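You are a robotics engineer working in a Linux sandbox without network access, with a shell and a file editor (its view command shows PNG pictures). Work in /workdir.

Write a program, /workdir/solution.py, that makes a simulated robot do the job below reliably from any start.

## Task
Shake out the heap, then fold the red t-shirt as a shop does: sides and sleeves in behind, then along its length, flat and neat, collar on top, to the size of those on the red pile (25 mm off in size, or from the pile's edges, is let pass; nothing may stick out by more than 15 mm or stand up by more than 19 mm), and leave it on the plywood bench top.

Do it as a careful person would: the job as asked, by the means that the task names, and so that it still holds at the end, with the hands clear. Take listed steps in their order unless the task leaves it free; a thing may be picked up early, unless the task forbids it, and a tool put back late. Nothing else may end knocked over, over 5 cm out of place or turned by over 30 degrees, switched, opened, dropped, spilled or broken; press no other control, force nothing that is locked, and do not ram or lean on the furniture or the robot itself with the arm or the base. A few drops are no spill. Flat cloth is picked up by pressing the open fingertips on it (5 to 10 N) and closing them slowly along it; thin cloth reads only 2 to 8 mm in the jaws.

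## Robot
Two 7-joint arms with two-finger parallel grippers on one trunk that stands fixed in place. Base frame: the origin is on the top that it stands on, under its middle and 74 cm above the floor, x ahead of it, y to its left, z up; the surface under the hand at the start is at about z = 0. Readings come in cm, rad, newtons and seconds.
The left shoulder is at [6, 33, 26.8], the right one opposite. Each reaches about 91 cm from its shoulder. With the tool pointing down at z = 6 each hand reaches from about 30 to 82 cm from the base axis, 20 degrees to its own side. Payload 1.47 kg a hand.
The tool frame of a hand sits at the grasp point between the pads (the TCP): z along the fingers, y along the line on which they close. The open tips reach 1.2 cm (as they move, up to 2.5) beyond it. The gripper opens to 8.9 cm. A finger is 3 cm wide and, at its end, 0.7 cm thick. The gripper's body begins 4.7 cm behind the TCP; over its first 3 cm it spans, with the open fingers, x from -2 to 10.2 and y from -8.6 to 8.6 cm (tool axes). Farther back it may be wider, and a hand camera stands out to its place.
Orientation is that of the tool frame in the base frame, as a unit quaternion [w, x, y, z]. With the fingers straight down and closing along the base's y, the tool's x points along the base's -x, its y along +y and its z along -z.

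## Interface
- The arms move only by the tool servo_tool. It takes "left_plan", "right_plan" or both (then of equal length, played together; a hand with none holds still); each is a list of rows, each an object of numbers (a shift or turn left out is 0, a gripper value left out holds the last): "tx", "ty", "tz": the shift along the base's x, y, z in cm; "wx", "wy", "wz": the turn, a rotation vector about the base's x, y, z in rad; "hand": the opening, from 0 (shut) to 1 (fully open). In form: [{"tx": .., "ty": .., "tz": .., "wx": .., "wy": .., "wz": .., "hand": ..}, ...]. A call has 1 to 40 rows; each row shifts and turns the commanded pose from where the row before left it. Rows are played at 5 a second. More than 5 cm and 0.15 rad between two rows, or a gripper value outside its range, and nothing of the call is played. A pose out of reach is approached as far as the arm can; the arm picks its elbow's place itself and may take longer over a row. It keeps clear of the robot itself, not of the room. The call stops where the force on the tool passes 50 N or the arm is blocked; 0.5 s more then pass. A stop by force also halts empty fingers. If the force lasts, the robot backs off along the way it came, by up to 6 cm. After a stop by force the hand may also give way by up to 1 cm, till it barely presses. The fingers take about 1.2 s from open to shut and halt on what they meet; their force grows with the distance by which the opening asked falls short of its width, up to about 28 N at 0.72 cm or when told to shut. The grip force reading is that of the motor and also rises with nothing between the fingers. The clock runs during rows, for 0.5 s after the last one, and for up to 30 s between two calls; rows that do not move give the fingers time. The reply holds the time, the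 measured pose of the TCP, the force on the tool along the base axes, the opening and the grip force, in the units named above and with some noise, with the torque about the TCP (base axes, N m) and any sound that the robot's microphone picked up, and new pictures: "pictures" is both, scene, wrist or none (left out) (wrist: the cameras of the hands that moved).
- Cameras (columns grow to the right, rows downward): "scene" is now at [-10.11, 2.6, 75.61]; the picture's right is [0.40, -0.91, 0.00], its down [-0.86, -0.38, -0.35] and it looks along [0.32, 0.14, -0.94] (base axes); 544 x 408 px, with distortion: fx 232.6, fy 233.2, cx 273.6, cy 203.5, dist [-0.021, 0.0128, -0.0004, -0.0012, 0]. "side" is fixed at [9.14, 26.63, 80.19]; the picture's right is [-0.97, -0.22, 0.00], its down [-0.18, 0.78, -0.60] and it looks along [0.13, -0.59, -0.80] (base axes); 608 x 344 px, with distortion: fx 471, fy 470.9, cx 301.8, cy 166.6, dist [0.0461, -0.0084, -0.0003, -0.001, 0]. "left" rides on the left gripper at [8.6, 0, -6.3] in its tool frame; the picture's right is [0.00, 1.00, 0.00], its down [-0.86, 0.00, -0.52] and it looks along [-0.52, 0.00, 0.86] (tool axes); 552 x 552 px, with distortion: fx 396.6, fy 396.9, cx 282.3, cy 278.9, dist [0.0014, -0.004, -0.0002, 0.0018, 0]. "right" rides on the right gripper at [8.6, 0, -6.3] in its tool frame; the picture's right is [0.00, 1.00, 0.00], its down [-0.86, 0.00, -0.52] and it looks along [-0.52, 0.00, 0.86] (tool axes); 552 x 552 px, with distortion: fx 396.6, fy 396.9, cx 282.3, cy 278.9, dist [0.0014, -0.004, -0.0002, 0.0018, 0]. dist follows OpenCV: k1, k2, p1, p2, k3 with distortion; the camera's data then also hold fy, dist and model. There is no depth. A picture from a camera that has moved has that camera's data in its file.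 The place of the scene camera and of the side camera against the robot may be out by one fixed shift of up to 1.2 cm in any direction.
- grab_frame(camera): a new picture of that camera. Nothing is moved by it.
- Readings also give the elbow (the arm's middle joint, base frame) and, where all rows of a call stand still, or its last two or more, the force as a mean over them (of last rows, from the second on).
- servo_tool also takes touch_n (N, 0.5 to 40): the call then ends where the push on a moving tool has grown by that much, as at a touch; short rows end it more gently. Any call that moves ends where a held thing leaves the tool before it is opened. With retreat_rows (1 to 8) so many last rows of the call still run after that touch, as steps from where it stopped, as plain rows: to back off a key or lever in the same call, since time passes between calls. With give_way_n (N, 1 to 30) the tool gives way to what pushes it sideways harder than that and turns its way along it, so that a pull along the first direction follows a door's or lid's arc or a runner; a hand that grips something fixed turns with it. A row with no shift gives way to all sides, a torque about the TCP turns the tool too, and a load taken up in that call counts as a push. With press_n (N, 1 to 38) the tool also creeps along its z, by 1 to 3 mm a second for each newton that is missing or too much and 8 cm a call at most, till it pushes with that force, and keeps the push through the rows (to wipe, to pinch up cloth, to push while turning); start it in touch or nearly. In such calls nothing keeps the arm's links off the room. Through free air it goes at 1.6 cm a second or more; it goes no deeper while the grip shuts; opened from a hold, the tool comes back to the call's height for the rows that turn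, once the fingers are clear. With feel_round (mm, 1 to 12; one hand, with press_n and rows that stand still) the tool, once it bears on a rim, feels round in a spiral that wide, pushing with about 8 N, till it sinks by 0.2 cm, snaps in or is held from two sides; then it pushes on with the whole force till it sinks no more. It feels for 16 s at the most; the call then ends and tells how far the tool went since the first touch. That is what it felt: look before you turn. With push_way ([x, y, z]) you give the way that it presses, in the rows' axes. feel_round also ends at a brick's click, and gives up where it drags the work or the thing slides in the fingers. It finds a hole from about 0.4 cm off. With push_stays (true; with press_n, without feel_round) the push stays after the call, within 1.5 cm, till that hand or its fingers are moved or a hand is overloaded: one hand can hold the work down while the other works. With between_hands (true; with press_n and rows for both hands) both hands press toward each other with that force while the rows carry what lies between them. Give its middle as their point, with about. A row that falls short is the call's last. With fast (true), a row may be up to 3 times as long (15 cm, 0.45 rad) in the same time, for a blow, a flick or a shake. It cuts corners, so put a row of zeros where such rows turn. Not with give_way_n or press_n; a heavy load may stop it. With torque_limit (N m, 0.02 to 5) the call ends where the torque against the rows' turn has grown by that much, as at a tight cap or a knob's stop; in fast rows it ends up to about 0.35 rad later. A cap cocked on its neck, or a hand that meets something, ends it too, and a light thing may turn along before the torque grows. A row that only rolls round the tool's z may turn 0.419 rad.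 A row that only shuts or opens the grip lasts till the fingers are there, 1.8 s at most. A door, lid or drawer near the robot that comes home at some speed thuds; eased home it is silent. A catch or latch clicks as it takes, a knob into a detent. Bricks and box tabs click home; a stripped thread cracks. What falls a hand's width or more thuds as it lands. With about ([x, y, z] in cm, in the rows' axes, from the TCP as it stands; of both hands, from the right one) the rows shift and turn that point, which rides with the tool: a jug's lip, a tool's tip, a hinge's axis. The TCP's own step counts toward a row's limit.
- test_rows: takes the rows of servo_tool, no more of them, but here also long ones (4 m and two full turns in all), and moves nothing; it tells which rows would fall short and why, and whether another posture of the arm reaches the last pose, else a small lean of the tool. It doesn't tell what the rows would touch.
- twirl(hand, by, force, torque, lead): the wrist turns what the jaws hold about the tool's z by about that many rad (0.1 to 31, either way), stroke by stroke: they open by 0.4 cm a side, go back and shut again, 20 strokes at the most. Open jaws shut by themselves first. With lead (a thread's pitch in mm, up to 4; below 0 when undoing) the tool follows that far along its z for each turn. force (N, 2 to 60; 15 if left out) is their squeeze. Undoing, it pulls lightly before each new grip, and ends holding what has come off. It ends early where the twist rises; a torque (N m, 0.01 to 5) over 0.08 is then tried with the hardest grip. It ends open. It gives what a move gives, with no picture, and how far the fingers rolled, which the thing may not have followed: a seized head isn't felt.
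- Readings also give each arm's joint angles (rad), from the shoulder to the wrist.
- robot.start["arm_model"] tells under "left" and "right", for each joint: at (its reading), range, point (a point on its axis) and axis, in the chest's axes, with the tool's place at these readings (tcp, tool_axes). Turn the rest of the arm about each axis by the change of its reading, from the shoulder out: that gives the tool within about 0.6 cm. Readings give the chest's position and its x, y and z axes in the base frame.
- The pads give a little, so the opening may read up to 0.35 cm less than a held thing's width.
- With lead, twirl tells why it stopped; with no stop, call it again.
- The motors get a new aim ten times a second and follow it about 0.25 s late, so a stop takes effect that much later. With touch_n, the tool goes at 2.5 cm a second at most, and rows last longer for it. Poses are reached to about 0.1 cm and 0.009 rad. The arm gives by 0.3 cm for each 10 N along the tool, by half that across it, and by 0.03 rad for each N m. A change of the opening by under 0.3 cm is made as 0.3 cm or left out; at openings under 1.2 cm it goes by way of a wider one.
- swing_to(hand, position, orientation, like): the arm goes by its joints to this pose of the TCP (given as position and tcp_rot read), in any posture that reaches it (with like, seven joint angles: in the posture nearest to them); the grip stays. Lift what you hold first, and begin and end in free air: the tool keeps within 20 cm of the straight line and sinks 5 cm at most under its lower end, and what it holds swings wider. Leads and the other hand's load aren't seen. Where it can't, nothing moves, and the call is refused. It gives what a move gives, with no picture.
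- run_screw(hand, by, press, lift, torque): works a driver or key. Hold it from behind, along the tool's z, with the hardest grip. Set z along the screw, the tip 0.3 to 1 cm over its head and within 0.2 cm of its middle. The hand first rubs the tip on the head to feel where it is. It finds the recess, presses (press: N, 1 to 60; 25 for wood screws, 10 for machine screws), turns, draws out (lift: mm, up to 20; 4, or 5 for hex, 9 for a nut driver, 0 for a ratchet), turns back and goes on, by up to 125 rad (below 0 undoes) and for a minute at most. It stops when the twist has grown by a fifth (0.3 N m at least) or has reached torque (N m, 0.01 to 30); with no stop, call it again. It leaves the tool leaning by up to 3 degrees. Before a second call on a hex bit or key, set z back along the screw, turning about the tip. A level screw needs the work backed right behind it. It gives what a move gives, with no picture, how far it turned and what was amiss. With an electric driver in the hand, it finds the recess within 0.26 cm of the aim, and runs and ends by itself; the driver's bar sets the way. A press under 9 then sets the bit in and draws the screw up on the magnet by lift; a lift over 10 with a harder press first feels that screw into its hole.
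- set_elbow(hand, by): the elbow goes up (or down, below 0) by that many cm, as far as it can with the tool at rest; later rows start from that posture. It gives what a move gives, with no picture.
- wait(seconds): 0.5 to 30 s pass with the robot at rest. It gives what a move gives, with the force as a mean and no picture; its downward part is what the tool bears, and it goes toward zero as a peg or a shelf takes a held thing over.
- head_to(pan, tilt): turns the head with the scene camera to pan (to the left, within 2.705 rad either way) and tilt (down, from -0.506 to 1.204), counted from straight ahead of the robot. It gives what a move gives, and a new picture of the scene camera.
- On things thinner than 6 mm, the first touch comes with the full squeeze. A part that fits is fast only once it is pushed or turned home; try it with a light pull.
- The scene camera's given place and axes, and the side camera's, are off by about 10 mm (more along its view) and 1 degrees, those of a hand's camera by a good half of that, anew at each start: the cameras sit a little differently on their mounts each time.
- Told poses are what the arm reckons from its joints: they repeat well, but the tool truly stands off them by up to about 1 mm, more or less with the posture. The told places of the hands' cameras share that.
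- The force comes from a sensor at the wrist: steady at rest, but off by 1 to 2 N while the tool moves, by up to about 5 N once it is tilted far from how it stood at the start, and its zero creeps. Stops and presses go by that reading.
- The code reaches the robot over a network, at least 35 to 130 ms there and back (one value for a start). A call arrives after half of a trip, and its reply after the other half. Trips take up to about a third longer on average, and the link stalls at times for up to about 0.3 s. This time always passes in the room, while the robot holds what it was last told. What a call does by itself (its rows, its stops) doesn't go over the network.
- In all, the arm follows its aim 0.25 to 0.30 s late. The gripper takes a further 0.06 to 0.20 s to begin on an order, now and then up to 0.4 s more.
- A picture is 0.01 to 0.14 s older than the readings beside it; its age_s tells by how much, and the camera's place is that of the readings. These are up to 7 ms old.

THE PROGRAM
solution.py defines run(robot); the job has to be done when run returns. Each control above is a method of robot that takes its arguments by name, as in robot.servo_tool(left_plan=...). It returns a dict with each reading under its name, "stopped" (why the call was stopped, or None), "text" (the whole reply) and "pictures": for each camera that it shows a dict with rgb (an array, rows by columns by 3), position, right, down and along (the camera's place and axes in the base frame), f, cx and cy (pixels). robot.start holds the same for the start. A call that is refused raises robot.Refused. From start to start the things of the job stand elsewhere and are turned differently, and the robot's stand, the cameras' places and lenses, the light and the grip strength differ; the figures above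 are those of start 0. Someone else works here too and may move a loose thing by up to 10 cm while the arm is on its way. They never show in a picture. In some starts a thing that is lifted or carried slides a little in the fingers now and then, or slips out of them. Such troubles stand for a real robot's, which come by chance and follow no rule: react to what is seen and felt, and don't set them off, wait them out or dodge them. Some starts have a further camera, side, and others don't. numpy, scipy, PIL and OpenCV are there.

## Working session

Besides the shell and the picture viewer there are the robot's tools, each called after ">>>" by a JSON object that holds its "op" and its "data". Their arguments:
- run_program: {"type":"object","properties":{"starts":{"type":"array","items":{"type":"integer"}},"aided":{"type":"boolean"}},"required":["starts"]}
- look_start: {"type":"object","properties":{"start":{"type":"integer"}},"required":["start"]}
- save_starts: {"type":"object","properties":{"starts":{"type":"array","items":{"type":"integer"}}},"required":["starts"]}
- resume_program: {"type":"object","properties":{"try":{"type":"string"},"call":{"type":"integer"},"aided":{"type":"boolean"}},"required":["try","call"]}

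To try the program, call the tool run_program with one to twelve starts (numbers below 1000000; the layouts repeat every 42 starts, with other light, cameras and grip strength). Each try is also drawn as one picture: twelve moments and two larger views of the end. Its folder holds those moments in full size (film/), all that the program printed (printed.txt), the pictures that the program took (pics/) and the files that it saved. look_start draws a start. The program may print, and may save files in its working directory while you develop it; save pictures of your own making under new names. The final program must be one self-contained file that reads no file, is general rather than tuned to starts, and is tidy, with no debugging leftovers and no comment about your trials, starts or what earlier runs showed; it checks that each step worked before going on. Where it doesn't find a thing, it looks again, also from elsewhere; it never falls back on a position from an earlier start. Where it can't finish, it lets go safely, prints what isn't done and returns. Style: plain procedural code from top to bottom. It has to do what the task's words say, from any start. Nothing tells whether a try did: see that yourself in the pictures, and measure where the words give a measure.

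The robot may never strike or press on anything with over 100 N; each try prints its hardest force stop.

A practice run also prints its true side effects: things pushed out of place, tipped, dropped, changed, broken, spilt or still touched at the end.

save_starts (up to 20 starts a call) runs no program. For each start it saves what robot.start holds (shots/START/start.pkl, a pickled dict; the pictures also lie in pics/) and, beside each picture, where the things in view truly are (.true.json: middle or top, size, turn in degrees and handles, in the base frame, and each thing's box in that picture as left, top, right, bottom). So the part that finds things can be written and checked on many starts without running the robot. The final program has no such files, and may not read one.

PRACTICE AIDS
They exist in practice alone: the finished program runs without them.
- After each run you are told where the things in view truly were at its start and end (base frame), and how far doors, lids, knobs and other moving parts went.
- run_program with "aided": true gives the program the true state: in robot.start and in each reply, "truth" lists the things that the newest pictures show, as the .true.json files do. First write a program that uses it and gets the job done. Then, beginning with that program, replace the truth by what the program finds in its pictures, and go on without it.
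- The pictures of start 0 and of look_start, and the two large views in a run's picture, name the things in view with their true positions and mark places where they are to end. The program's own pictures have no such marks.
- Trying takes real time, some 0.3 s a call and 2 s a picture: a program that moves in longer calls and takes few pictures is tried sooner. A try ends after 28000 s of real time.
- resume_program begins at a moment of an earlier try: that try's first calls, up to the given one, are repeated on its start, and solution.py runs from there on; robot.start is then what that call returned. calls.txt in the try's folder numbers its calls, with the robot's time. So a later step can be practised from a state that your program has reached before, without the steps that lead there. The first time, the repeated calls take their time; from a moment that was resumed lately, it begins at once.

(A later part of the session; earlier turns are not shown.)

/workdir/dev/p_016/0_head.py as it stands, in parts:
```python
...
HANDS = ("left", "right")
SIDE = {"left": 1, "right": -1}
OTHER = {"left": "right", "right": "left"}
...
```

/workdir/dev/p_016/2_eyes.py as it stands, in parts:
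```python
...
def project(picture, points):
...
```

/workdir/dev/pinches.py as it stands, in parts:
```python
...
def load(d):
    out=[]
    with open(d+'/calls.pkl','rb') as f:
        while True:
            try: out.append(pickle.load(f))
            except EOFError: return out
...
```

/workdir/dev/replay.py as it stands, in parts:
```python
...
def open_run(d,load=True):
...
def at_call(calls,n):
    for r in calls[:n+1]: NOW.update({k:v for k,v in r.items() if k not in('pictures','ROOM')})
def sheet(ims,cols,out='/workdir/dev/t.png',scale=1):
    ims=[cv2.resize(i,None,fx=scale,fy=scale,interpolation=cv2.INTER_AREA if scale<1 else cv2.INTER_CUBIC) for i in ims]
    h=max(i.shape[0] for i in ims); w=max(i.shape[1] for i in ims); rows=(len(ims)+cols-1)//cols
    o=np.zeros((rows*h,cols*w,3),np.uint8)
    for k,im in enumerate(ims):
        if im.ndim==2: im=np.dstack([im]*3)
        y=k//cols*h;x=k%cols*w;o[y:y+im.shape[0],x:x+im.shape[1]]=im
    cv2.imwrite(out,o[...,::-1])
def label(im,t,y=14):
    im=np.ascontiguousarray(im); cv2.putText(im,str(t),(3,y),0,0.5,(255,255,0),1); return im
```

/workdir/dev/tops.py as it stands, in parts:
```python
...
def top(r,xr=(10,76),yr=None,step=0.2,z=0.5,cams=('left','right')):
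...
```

View /workdir/dev/t.png

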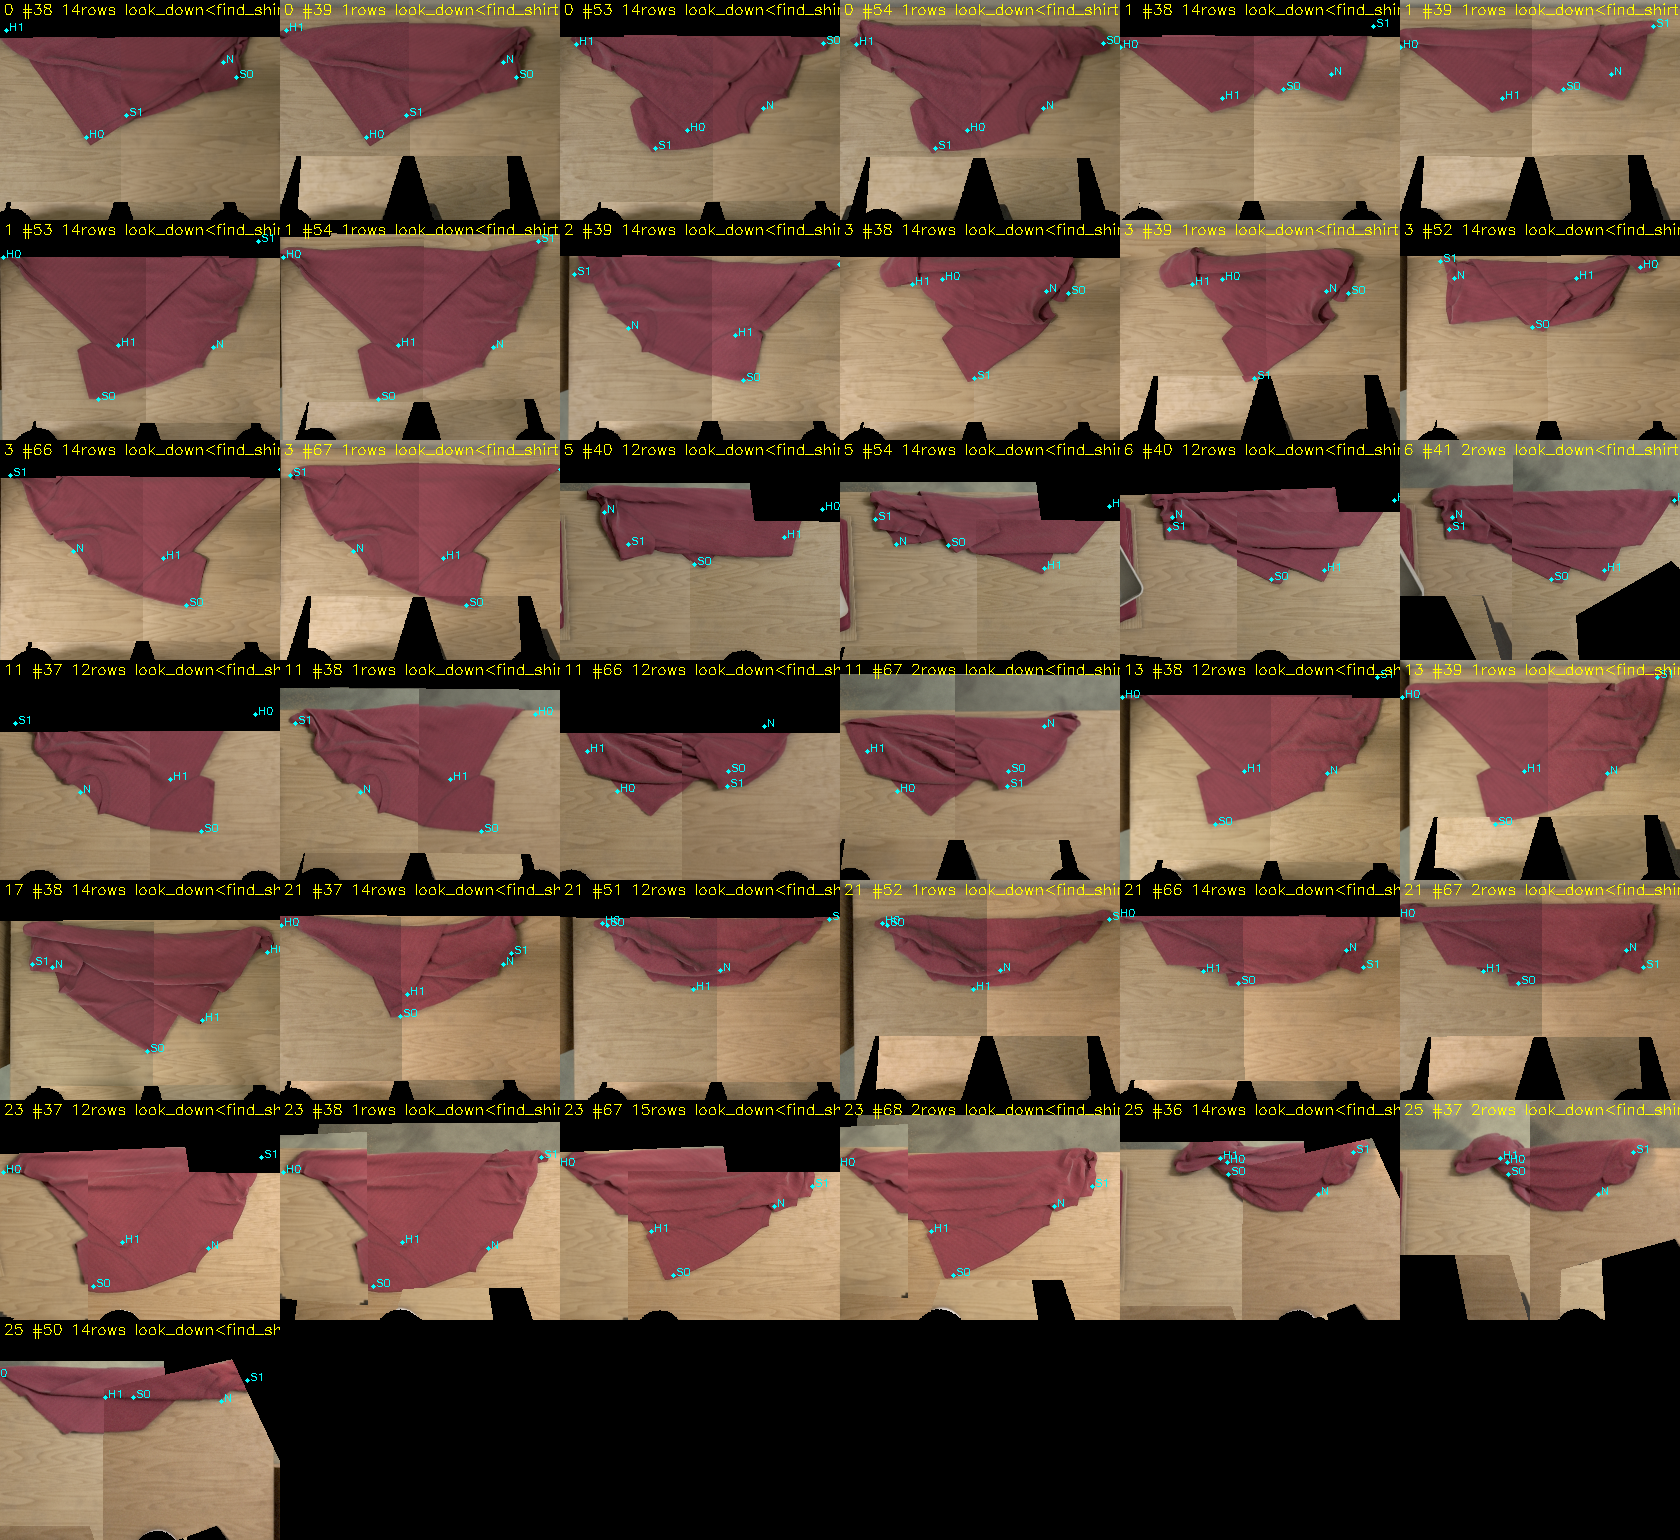

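```bash
cd /workdir; export OPENBLAS_NUM_THREADS=1; python3 - <<'EOF'
exec(open('/workdir/dev/replay.py').read())
ims=[]
for run_ in ('017_start2','017_start13','017_start0','016_start0'):
    calls=open_run(run_)
    for r in calls:
        if 'carry<fold_length' in r['tag']:
            print(run_, r['n'], r['T']['own_corners'], r['T']['neck'], r['left_position'], r['right_position'], r['left_grip_width'], r['right_grip_width'], list(r['pictures']))
            for c in ('scene','side'):
                if c in r['pictures']:
                    im=r['pictures'][c]['rgb']; u=project(r['pictures'][c], np.array(r['T']['centre'])).astype(int)
                    w=110 if c=='scene' else 170
                    im=np.pad(im,((w,w),(w,w),(0,0)))[u[1]:u[1]+2*w,u[0]:u[0]+2*w]
                    ims.append(label(cv2.resize((255*(im/255)**0.7).astype(np.uint8),(440,440),interpolation=cv2.INTER_CUBIC),f"{run_} #{r['n']} {c}"))
        if 'find_shirt<fold_sides' in r['tag']: print(run_, 'strip', r['T']['own_corners'], r['T']['top_z'], r['T']['corners'])
sheet(ims,4)
EOF
```

```text
017_start2 strip [[35.8, -35.3, 0.3], [45.1, -31.7, 0.1], [35.3, 20.6, 0.1], [50.1, 19.5, 0.5]] 2.3 [[28.6, 30.7, 1.2], [28.5, -35.0, 0.9], [55.7, -32.7, 0.2], [54.3, 32.5, 0.8]]
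017_start2 63 [[36.0, -15.2, 0.3], [45.9, -13.3, 0.1], [35.2, 19.6, 0.1], [50.1, 18.7, 0.5]] [41.0, 31.4, 0.2] [30.77, 9.76, 17.09] [53.69, 9.32, 16.81] 0.19 0.24 ['scene', 'right', 'left']
017_start2 64 [[37.1, -34.6, 0.2], [45.4, -32.0, 0.1], [35.5, -25.0, 1.1], [51.4, -26.6, 2.8]] [42.8, -14.2, 0.2] [30.66, -45.86, 4.22] [53.53, -47.32, 4.83] 0.19 0.24 ['scene', 'right', 'left']
017_start13 strip [[40.0, -27.7, 0.4], [42.5, -25.0, 0.2], [38.8, 19.2, 0.1], [48.6, 20.6, 1.8]] 4.0 [[28.5, 31.0, 1.8], [29.8, -31.2, 1.3], [53.4, -30.3, 0.3], [53.3, 32.0, 1.5]]
017_start13 72 [[41.6, -0.3, 0.4], [44.9, 0.9, 0.2], [39.2, 17.7, 0.1], [49.1, 20.3, 1.6]] [41.5, 33.1, 0.2] [31.22, 15.11, 21.97] [54.54, 13.95, 21.77] 0.4 0.26 ['scene', 'right', 'left']
017_start13 73 [[40.8, -17.7, 0.4], [44.6, -15.0, 0.2], [39.7, -13.5, 2.1], [48.5, -13.2, 3.2]] [42.3, -0.3, 0.2] [30.15, -35.65, 4.78] [54.19, -36.28, 4.72] 0.4 0.26 ['scene', 'right', 'left']
017_start0 strip [[33.7, -29.4, 0.2], [54.4, -27.1, 0.2], [39.2, 25.4, 0.6], [45.5, 23.0, 1.3]] 4.2 [[29.0, 29.9, 2.5], [28.7, -29.7, 1.0], [56.2, -29.1, 0.3], [52.6, 36.2, 0.8]]
017_start0 78 [[36.9, 10.6, 0.5], [56.8, 11.6, 0.1], [40.0, 25.7, 0.3], [46.5, 26.3, 2.1]] [41.8, 32.7, 0.2] [33.29, 23.25, 27.99] [52.05, 23.42, 26.94] 0.29 0.19 ['scene', 'right', 'left']
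017_start0 79 [[37.7, -6.8, 0.2], [55.3, -5.6, 0.2], [43.3, -0.4, 0.2], [48.9, -2.2, 1.8]] [43.7, 8.5, 0.2] [35.49, -30.16, 4.76] [54.63, -29.81, 4.36] 0.29 0.19 ['scene', 'right', 'left']
016_start0 strip [[30.2, -31.6, 0.4], [50.9, -30.8, 0.2], [35.9, 19.3, 0.1], [42.4, 23.4, 0.6]] 3.2 [[24.8, 31.4, 2.4], [25.2, -32.1, 1.0], [56.3, -29.6, 0.2], [54.0, 32.8, 1.0]]
016_start0 94 [[63.6, 4.1, 10.6], [53.9, -26.6, 8.5], [61.1, -22.6, 11.8], [63.1, -0.1, 13.1]] [66.0, -7.0, 5.7] [62.49, 4.58, 43.32] [62.54, -22.17, 43.34] 0.29 0.24 ['scene', 'right', 'left']
016_start0 95 [[52.1, 4.6, 0.3], [48.1, -26.6, 0.2], [49.7, -23.2, 0.3], [50.8, 0.1, 0.8]] [60.1, -8.2, 0.9] [24.88, 3.64, 4.58] [25.52, -21.69, 4.47] 0.29 0.24 ['scene', 'right', 'left']
```

View /workdir/dev/t.png

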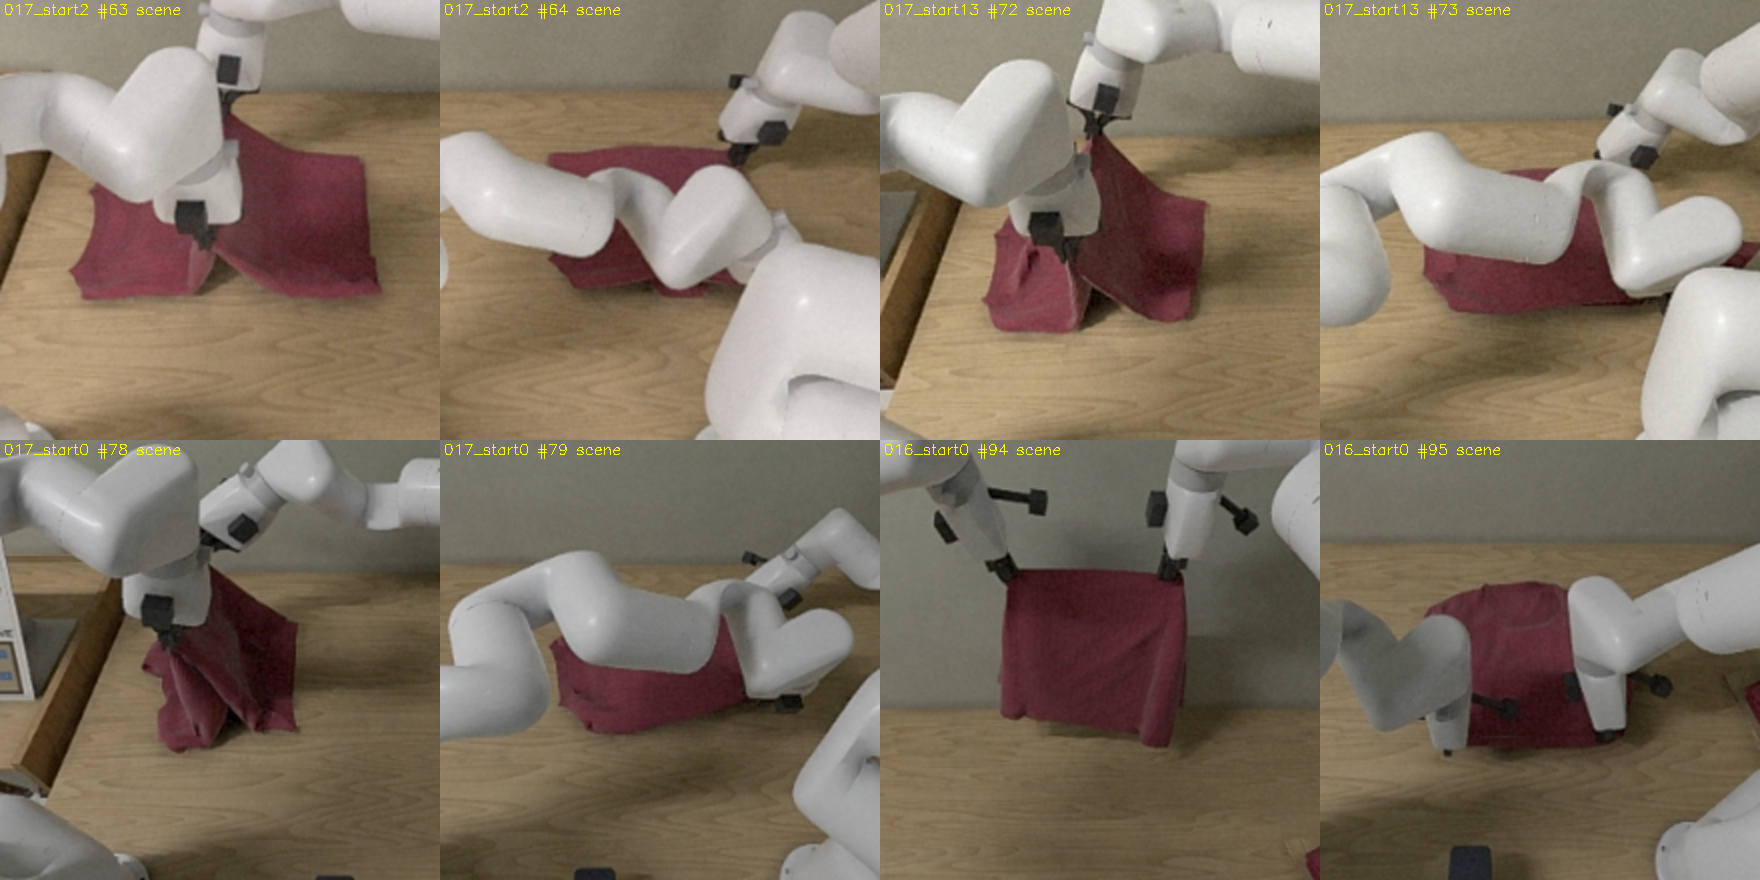

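```bash
cd /workdir; export OPENBLAS_NUM_THREADS=1; python3 - <<'EOF'
import os,sys
sys.argv=['x']
src=open('/workdir/dev/tops.py').read().split("if __name__")[0]
exec(src)
ims=[]
for s in (0,1,2,3,13,17,23,11):
    calls=open_run(f'017_start{s}')
    row=[]
    for key in ('look_at<take_trailing<spread','look_down<find_shirt<spread','look_down<find_shirt<turn_over'):
        rs=[r for r in calls if key in r['tag'] and r['pictures']]
        if rs:
            r=rs[-1]; at_call(calls,r['n']); row.append(label(top(r,step=0.3),f"{s} #{r['n']} {key[-12:]}"))
        else: row.append(np.zeros((220,280,3),np.uint8))
    ims+=row
sheet(ims,6)
EOF
```

```text
(no output)
```

View /workdir/dev/t.png

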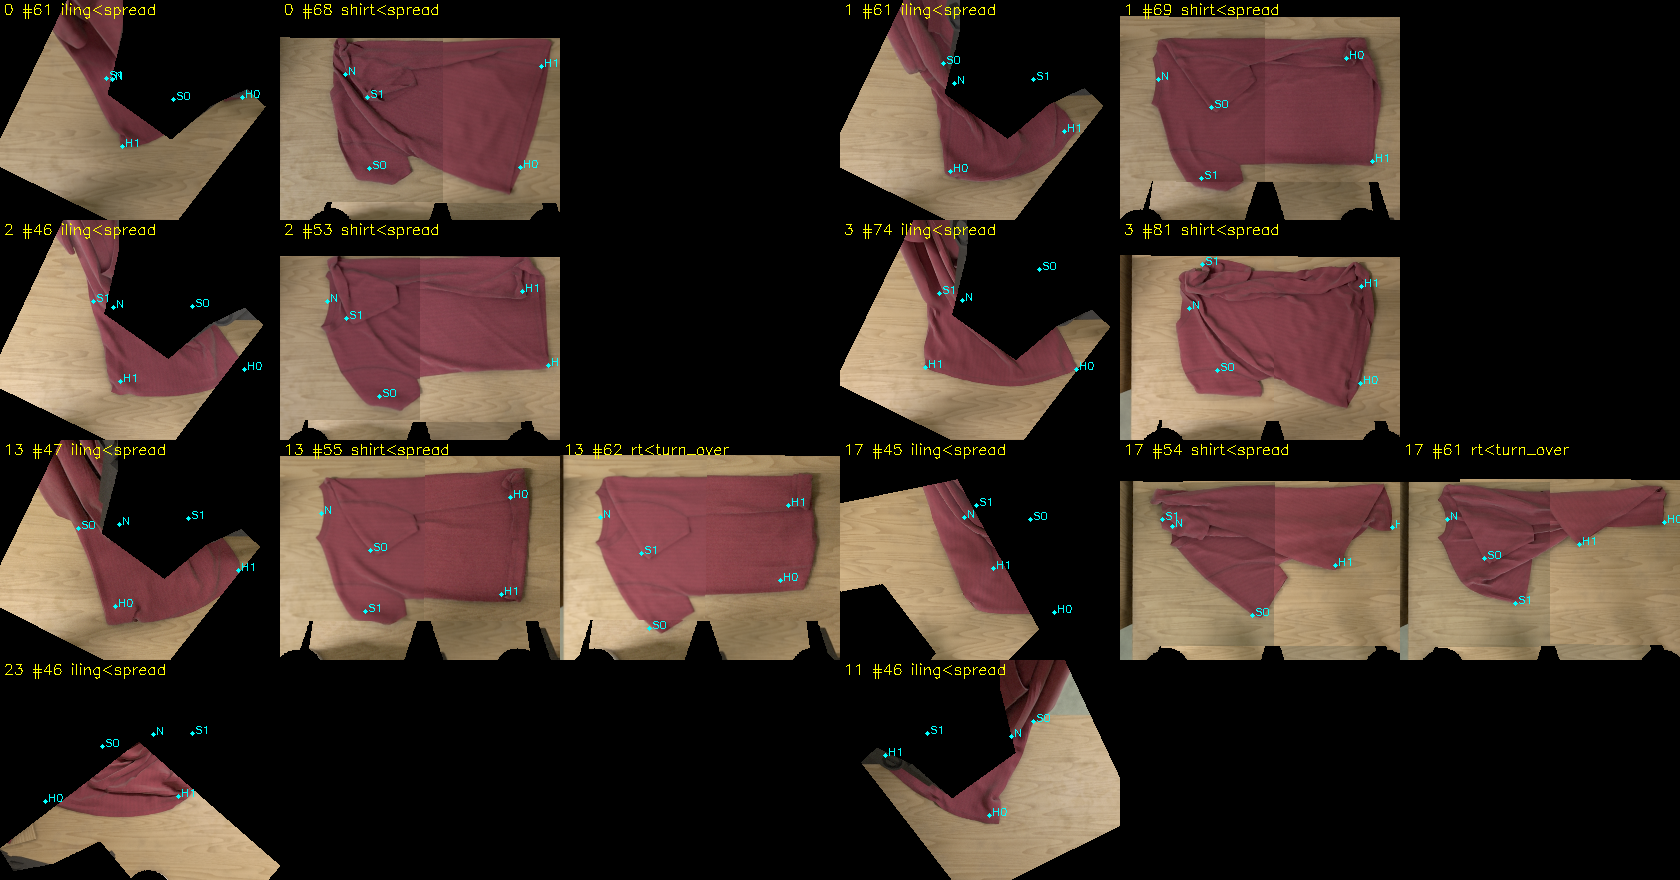

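```bash
cd /workdir; export OPENBLAS_NUM_THREADS=1; python3 - <<'EOF'
import os,sys
src=open('/workdir/dev/tops.py').read().split("if __name__")[0]
exec(src)
ims=[]
for s in (0,1,2,3,5,6,11,13,17,21,23,25):
    calls=open_run(f'017_start{s}')
    for r in calls:
        if 'look_at<take_trailing<take_lowest' in r['tag'] and r['pictures']:
            at_call(calls,r['n'])
            c=np.array(r['T']['own_corners']); holder=max(HANDS,key=lambda h:r[h+'_position'][2] if r[h+'_grip_width']<2 else -1)
            d=np.linalg.norm(c-r[holder+'_position'],axis=1)
            if d.argmin()>1 or d.min()>8: continue
            g=next(q for q in calls[r['n']+1:] if 'pinch' in q['tag'])[OTHER[holder]+'_position']
            xr=(g[0]-12,g[0]+32); yr=(g[1]+22+10*SIDE[holder],g[1]-22+10*SIDE[holder])
            im=top(r,xr=xr,yr=yr,step=0.16); cv2.circle(im,(int((yr[0]-g[1])/.16),int((xr[1]-g[0])/.16)),4,(0,255,0),1)
            ims.append(label(im[:274,:274],f"{s} #{r['n']}"))
sheet(ims,6)
EOF
```

```text
(no output)
```

View /workdir/dev/t.png

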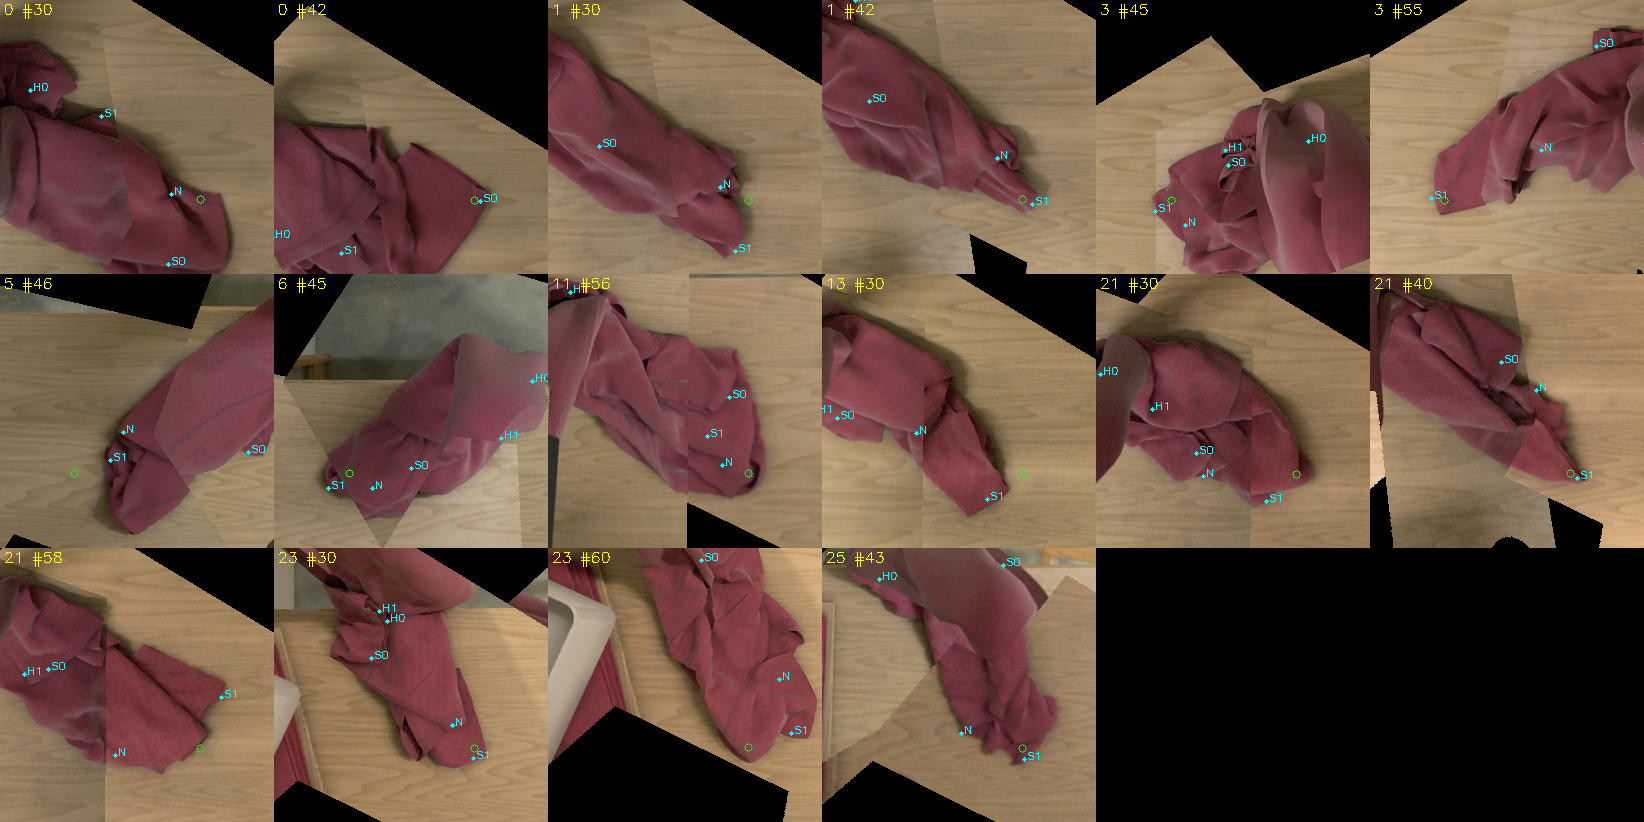

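```bash
cd /workdir; f(){ sed -n "/^#$2 /,/^#$3 /p" runs/017_start$1/log.txt | grep -v yawed | sed -E 's/ q \[.*//; s/\[ *[0-9]+ cpu [0-9.]+\]//; s/ box.*//' | cut -c1-150; }; f 6 23 26; f 6 45 50; echo; f 1 71 74; echo; f 11 47 51; echo; f 23 49 53
```

```text
#23  55.8 10rows look_down<find_shirt<fold_shirt   
    l [28.09, 5.06, 58.1] F [0.5, 0.1, 0.3] w 3.48/0.1
    r [26.73, -39.72, 59.12] F [0.0, 0.3, -0.2] w 3.48/0.1
    T [[46.2, -28.9, 0.2], [43.0, -27.0, 0.2], [46.0, -20.7, 3.0], [45.9, -22.1, 0.4]] neck [30.5, -22.5, 7.9] open 0.13 top 14.1
#24  59.2 12rows pinch<pick_up<shake_out   
    r [30.77, -37.95, 3.34] F [0.0, 0.1, 0.7] w 6.0/0.0
#25  61.7 4rows pinch<pick_up<shake_out   
    r [30.82, -38.03, 2.73] F [-0.13, 0.01, 0.87] w 0.0/15.7
MISHAP the fingers did not catch the shirt
{'stretch': 3.0, 'more': -2.0, 'height': 20.0, 'extra': 9.0, 'inset': 3.5, 'opening': 3.6, 'stretch2': 0.3}
#26  65.5 13rows look_down<find_shirt<fold_shirt   
#45  143.5 1rows look_at<take_trailing<take_lowest   
    l [35.05, -11.22, 45.49] F [0.3, -0.9, 0.4] w 3.51/0.0
    T [[60.8, -54.3, 25.2], [51.6, -49.3, 1.6], [43.6, -21.7, 0.1], [46.9, -34.9, 7.5]] neck [43.7, -28.7, 1.7] open 0.18 top 28.6
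#46  146.6 8rows pinch<take_trailing<take_lowest   
    l [45.98, -24.97, 3.35] F [-0.4, -0.2, 1.8] w 4.56/0.1
#47  149.2 4rows pinch<take_trailing<take_lowest   
    l [46.06, -25.07, 3.06] F [-0.73, -0.4, 5.42] w 0.87/20.7
  grip left S1 4.8
#48  158.3 31rows look_at<take_trailing<take_lowest   
    l [62.46, -0.63, 43.36] F [0.2, -0.6, -0.8] w 0.72/19.2
    r [38.52, -18.2, 46.2] F [0.0, -0.1, 0.2] w 3.51/0.1
    T [[60.6, 0.2, -19.4], [61.4, -2.9, -4.1], [58.3, -1.6, 39.4], [65.1, 3.5, 28.9]] neck [57.2, -4.7, 39.9] open 0.06 top 45.8
#49  161.6 9rows pinch<take_trailing<take_lowest   
    r [62.1, -7.39, 3.12] F [0.5, -0.1, 0.2] w 4.53/0.1
#50  163.8 4rows pinch<take_trailing<take_lowest   

#71  241.9 10rows pinch<lift_by_fold<turn_over   
    l [39.32, 25.64, 3.32] F [0.2, -0.2, 0.6] w 4.48/0.1
    r [36.75, -35.06, 3.43] F [-0.4, -0.4, 0.4] w 4.51/0.1
#72  248.1 4rows pinch<lift_by_fold<turn_over   
    l [39.55, 25.54, 2.9] F [0.38, -0.4, 6.7] w 0.31/23.0
    r [36.88, -35.07, 3.09] F [-0.7, -0.44, 6.87] w 0.48/4.8
#73  253.5 22rows carry<turn_over<fold_shirt   
    l [42.28, 30.87, 52.97] F [0.3, -0.4, -0.3] w 0.28/23.2
    r [42.28, -31.57, 52.62] F [-0.5, 2.4, -0.2] w 0.39/2.0
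    T [[45.5, -35.0, 15.7], [40.5, -35.6, 44.5], [41.6, 18.7, 29.7], [45.7, 17.3, 3.8]] neck [43.8, 30.7, 39.4] open 0.12 top 53.2
MISHAP the shirt slipped out of a hand

#47  147.9 11rows pinch<take_trailing<spread   
    l [29.81, 13.46, 3.42] F [-0.2, 0.3, -0.4] w 4.48/0.0
#48  154.2 4rows pinch<take_trailing<spread   
    l [29.94, 13.41, 2.93] F [0.12, 0.52, 6.43] w 0.34/8.8
  grip left H0 5.8
#49  158.1 9rows draw_taut<spread<fold_shirt   
    l [39.22, 26.69, 63.97] F [0.0, 0.0, -0.9] w 0.27/7.1
    r [39.16, -25.26, 64.22] F [0.0, 0.3, -0.4] w 0.42/3.4
#50  162.5 24rows draw_taut<spread<fold_shirt stopped in row 20 (right hand): the held thing left the tool; the commanded pose is now the measured one
    l [39.25, 36.61, 63.98] F [0.0, 0.3, -1.1] w 0.27/7.2
    r [39.22, -35.15, 64.2] F [0.3, 0.1, -0.1] w 0.0/19.0
MISHAP a move stopped in row 20 (right hand): the held thing left the tool
{'stretch': 2.0, 'more': -2.0, 'height': 20.0, 'extra': 9.0, 'inset': 2.2, 'opening': 3.6, 'stretch2': 1.0}
#51  164.7 7rows put_down<fold_shirt   

#49  148.8 4rows pinch<take_trailing<spread   
    l [33.3, -38.76, 3.09] F [0.22, 0.02, 6.33] w 0.24/3.4
  grip left H1 3.5
#50  152.4 13rows draw_taut<spread<fold_shirt   
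    l [39.37, -10.48, 62.77] F [-0.3, -0.6, -0.3] w 0.2/3.2
    r [40.03, -62.7, 63.49] F [-0.2, 1.3, -0.5] w 0.36/22.2
#51  154.7 24rows draw_taut<spread<fold_shirt stopped in row 9 (right hand): the force on the tool changed by as much as was asked; the commanded pose
    l [39.33, -7.22, 62.86] F [-0.1, 0.0, 0.5] w 0.0/15.7
    r [40.0, -66.04, 63.47] F [-0.2, 0.2, -0.7] w 0.36/21.4
  length 58.9
#52  157.4 7rows carry<spread<fold_shirt   
    l [42.49, -7.16, 53.04] F [-0.4, 0.1, 0.1] w 0.0/18.4
    r [42.53, -65.0, 53.18] F [-0.2, 0.3, -0.5] w 0.36/21.7
    T [[41.9, -76.1, 0.3], [37.2, -64.7, 0.2], [36.9, -68.5, 29.4], [50.0, -68.6, 3.8]] neck [45.0, -64.8, 41.6] open 0.1 top 52.6
MISHAP the shirt slipped out of a hand
{'stretch': 2.0, 'more': -2.0, 'height': 26.0, 'extra': 9.0, 'inset': 2.2, 'opening': 4.5, 'stretch2': 1.0}
#53  159.3 5rows put_down<fold_shirt   
```

```bash
cd /workdir; python3 - <<'EOF'
import pickle,glob,numpy as np
rows=[]
for d in sorted(glob.glob('runs/01[67]_start*')):
    calls=[]
    with open(d+'/calls.pkl','rb') as f:
        while True:
            try: calls.append(pickle.load(f))
            except EOFError: break
    for a,r,b in zip(calls,calls[1:],calls[2:]):
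        if r['args'] and 'press_n' in r['args']:
            for h in ('left','right'):
                if h+'_plan' in r['args']:
                    rows.append((d[5:],r['n'],h[0],round(r['clock']-a['clock'],1),r[h+'_grip_width'],r[h+'_grasp_force'],b[h+'_grip_width'],b[h+'_grasp_force'],a[h+'_grip_width'],r['tag'].split('<')[1],len(r['args'])))
R=[x for x in rows if x[4]>0.1]
f=np.array([x[5] for x in R]); t=np.array([x[3] for x in R]); w=np.array([x[4] for x in R])
print(len(R), np.histogram(f,[0,3,5,8,12,16,20,30])[0])
for lo,hi in ((0.1,0.22),(0.22,0.28),(0.28,0.35),(0.35,0.45),(0.45,0.6),(0.6,3)):
    m=(w>=lo)&(w<hi); print(lo,hi,m.sum(),(f[m]<12).sum())
for x in R:
    if x[5]<12: print(*x)
print(np.histogram(t[f>=12],[0,2.5,3,4,5,6,7,9])[0])
EOF
python3 - <<'EOF'
import pickle
with open('/workdir/runs/017_start11/calls.pkl','rb') as f:
    while True:
        r=pickle.load(f)
        if r['n']==48: print(r['text'][:900]); break
EOF
```

```text
253 [  0  17  26  30  34  17 129]
0.1 0.22 2 0
0.22 0.28 5 3
0.28 0.35 14 4
0.35 0.45 88 22
0.45 0.6 67 27
0.6 3 77 17
016_start0 29 l 6.3 0.43 8.0 0.36 27.5 4.49 take_trailing 5
016_start0 56 r 6.2 0.43 7.1 0.31 4.3 4.49 take_trailing 5
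016_start0 66 l 6.3 0.48 6.8 0.41 4.0 4.49 spread 6
016_start0 73 r 6.2 0.43 6.9 0.43 6.1 4.51 take_trailing 5
016_start0 81 l 6.3 0.36 10.9 0.31 10.8 4.51 lift_by_fold 6
016_start1 49 l 6.2 0.31 8.2 0.28 7.0 4.48 take_trailing 5
016_start1 56 l 6.2 0.59 4.8 0.36 23.0 5.96 pick_up 5
016_start1 62 l 6.2 0.67 9.9 0.48 23.2 4.56 take_trailing 5
016_start11 28 l 6.2 0.46 10.0 0.3 26.9 4.48 take_trailing 5
016_start11 32 r 6.2 0.49 6.4 0.49 6.0 4.52 take_trailing 5
016_start11 39 r 6.3 0.42 3.0 0.11 4.4 4.45 spread 6
016_start11 45 l 6.2 0.72 11.2 0.68 9.2 6.04 pick_up 5
016_start11 58 r 6.2 0.61 11.2 0.49 26.7 4.56 spread 6
016_start11 66 r 6.2 0.42 7.9 0.42 7.6 4.45 take_trailing 5
016_start11 75 l 6.2 0.53 5.3 0.49 3.5 4.52 lift_by_fold 6
016_start17 53 l 6.2 0.61 5.4 0.23 21.7 4.47 spread 6
016_start17 60 l 6.3 0.29 4.9 0.29 4.5 4.52 take_trailing 5
016_start17 68 l 6.2 0.52 5.8 0.52 5.6 4.47 spread 6
016_start19 25 r 6.2 0.68 9.3 0.61 8.7 6.01 pick_up 5
016_start19 28 l 6.2 0.43 8.3 0.32 4.1 4.46 take_trailing 5
016_start19 31 r 6.2 0.43 9.3 0.4 9.5 4.54 take_trailing 5
016_start19 54 r 6.2 0.4 5.5 0.32 3.4 4.54 take_trailing 5
016_start19 57 l 6.2 0.65 7.7 0.65 6.9 4.46 take_trailing 5
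016_start2 41 r 6.3 0.65 5.8 0.55 3.2 5.95 pick_up 5
016_start2 44 l 6.2 0.48 4.5 0.19 27.9 4.49 take_trailing 5
016_start21 35 r 6.3 0.4 9.4 0.4 9.8 4.54 take_trailing 5
016_start21 45 l 6.3 0.47 6.9 0.43 5.7 4.54 take_trailing 5
016_start21 70 r 6.3 0.43 8.5 0.36 5.7 5.98 pick_up 5
016_start21 76 r 6.3 0.5 3.6 0.4 5.6 4.46 take_trailing 5
016_start23 32 r 6.2 0.59 11.7 0.48 21.5 4.56 take_trailing 5
016_start23 46 r 6.2 0.36 6.1 0.36 6.2 4.49 take_trailing 5
016_start23 56 l 6.2 0.68 11.0 0.48 21.6 4.49 take_trailing 5
016_start23 60 r 6.2 0.68 10.8 0.65 9.8 4.49 take_trailing 5
016_start39 32 r 6.3 0.4 8.2 0.36 7.5 4.44 take_trailing 5
016_start39 42 l 6.2 0.48 9.1 0.36 28.0 4.52 take_trailing 5
016_start5 45 l 6.2 0.64 11.8 0.38 22.1 4.48 take_trailing 5
016_start6 42 l 6.3 0.57 4.5 0.27 21.0 4.53 spread 6
016_start6 51 r 6.2 0.48 3.8 0.51 2.6 6.0 pick_up 5
016_start6 59 r 6.2 0.39 5.6 0.39 5.6 4.44 take_trailing 5
016_start6 73 r 6.3 0.33 4.9 0.27 3.8 4.56 take_trailing 5
017_start0 29 l 6.2 0.53 5.8 0.24 27.9 4.49 take_trailing 5
017_start0 41 l 6.3 0.48 5.0 0.43 3.8 6.05 pick_up 5
017_start0 56 l 6.3 0.41 10.2 0.41 9.7 4.51 spread 6
017_start0 71 l 6.3 0.72 8.7 0.55 4.2 4.49 lift_by_fold 6
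017_start0 71 r 6.3 0.24 9.9 0.24 10.6 4.51 lift_by_fold 6
017_start0 77 l 6.3 0.36 8.9 0.29 6.1 3.48 fold_length 6
017_start1 41 l 6.2 0.73 11.9 0.48 23.2 6.05 pick_up 5
017_start1 56 l 6.2 0.39 7.5 0.28 4.7 4.51 spread 6
017_start1 72 r 6.2 0.48 4.8 0.39 2.0 4.51 lift_by_fold 6
017_start11 28 l 6.2 0.46 8.5 0.42 7.9 4.48 take_trailing 5
017_start11 32 r 6.2 0.61 7.5 0.49 26.3 4.48 take_trailing 5
017_start11 40 r 6.3 0.49 5.4 0.49 5.4 4.45 spread 6
017_start11 48 l 6.3 0.34 8.8 0.27 7.1 4.48 take_trailing 5
017_start11 55 l 6.2 0.57 4.3 0.49 3.3 6.0 pick_up 5
017_start13 33 r 6.3 0.4 8.5 0.4 8.4 4.55 take_trailing 5
017_start13 41 l 6.3 0.49 6.5 0.4 4.8 4.49 spread 6
017_start13 58 r 6.2 0.49 3.9 0.26 28.2 4.52 lift_by_fold 6
017_start13 65 r 6.3 0.23 6.2 0.23 5.9 4.49 lift_by_fold 6
017_start13 71 l 6.3 0.4 7.9 0.4 7.3 4.49 fold_length 6
017_start13 71 r 6.3 0.36 9.7 0.26 7.2 4.52 fold_length 6
017_start17 29 l 6.2 0.72 11.8 0.64 10.4 4.47 take_trailing 5
017_start17 40 r 6.3 0.61 5.0 0.23 22.3 4.47 spread 6
017_start17 58 l 6.3 0.52 3.6 0.43 3.0 4.55 lift_by_fold 6
017_start2 34 r 6.2 0.48 5.1 0.43 4.6 4.51 take_trailing 5
017_start2 62 l 6.3 0.48 4.1 0.19 27.9 3.53 fold_length 6
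017_start2 62 r 6.3 0.48 3.3 0.24 28.0 3.48 fold_length 6
017_start21 57 l 6.3 0.65 9.7 0.61 10.4 4.46 take_trailing 5
017_start23 40 l 6.2 0.44 7.6 0.41 7.5 4.52 spread 6
017_start23 49 l 6.2 0.24 3.4 0.2 3.2 4.56 take_trailing 5
017_start23 59 l 6.2 0.48 3.4 0.27 21.6 4.49 take_trailing 5
017_start3 69 r 6.3 0.48 5.8 0.4 4.2 4.52 spread 6
017_start3 76 r 6.2 0.36 4.0 0.29 2.7 4.52 take_trailing 5
017_start6 43 r 6.3 0.63 9.4 0.51 21.3 5.97 pick_up 5
[ 6 62 83  2  0 27  0]
clock: 154.2
left_position: [29.94, 13.41, 2.93]
left_tcp_rot: [-0.016, 0.986, -0.126, -0.111]
left_wrist_force: [0.1, 0.5, 6.8]
left_mean force: [0.12, 0.52, 6.43]
left_wrist_torque: [-0.03, -0.09, 0.01]
left_grip_width: 0.34
left_grasp_force: 8.8
left_joint angles: [-0.45, 0.091, 1.077, 2.639, 0.0, 0.668, 0.379]
left_elbow: [12.61, 31.11, 55.8]
right_position: [54.2, 0.46, 39.15]
right_tcp_rot: [0.002, 0.984, -0.003, 0.175]
right_wrist_force: [0.2, -0.1, -0.4]
right_mean force: [0.2, -0.01, -0.54]
right_wrist_torque: [0.03, 0.08, 0.0]
right_grip_width: 0.46
right_grasp_force: 4.9
right_joint angles: [0.147, 0.197, 0.628, 1.464, -0.374, 1.271, 0.824]
right_elbow: [15.39, -28.49, 54.69]
left joints allow a turn about the tool's z of: [4.189, -2.618]
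chest position: [-0.01, 0.0, 26.8]
chest axes: [[1.0, 0.0, 0.0001], [0.0, 1.0, 0.0], [-0.0001, 0.0, 1.0]]
head pan, tilt: [-0.002, 0.801]
```

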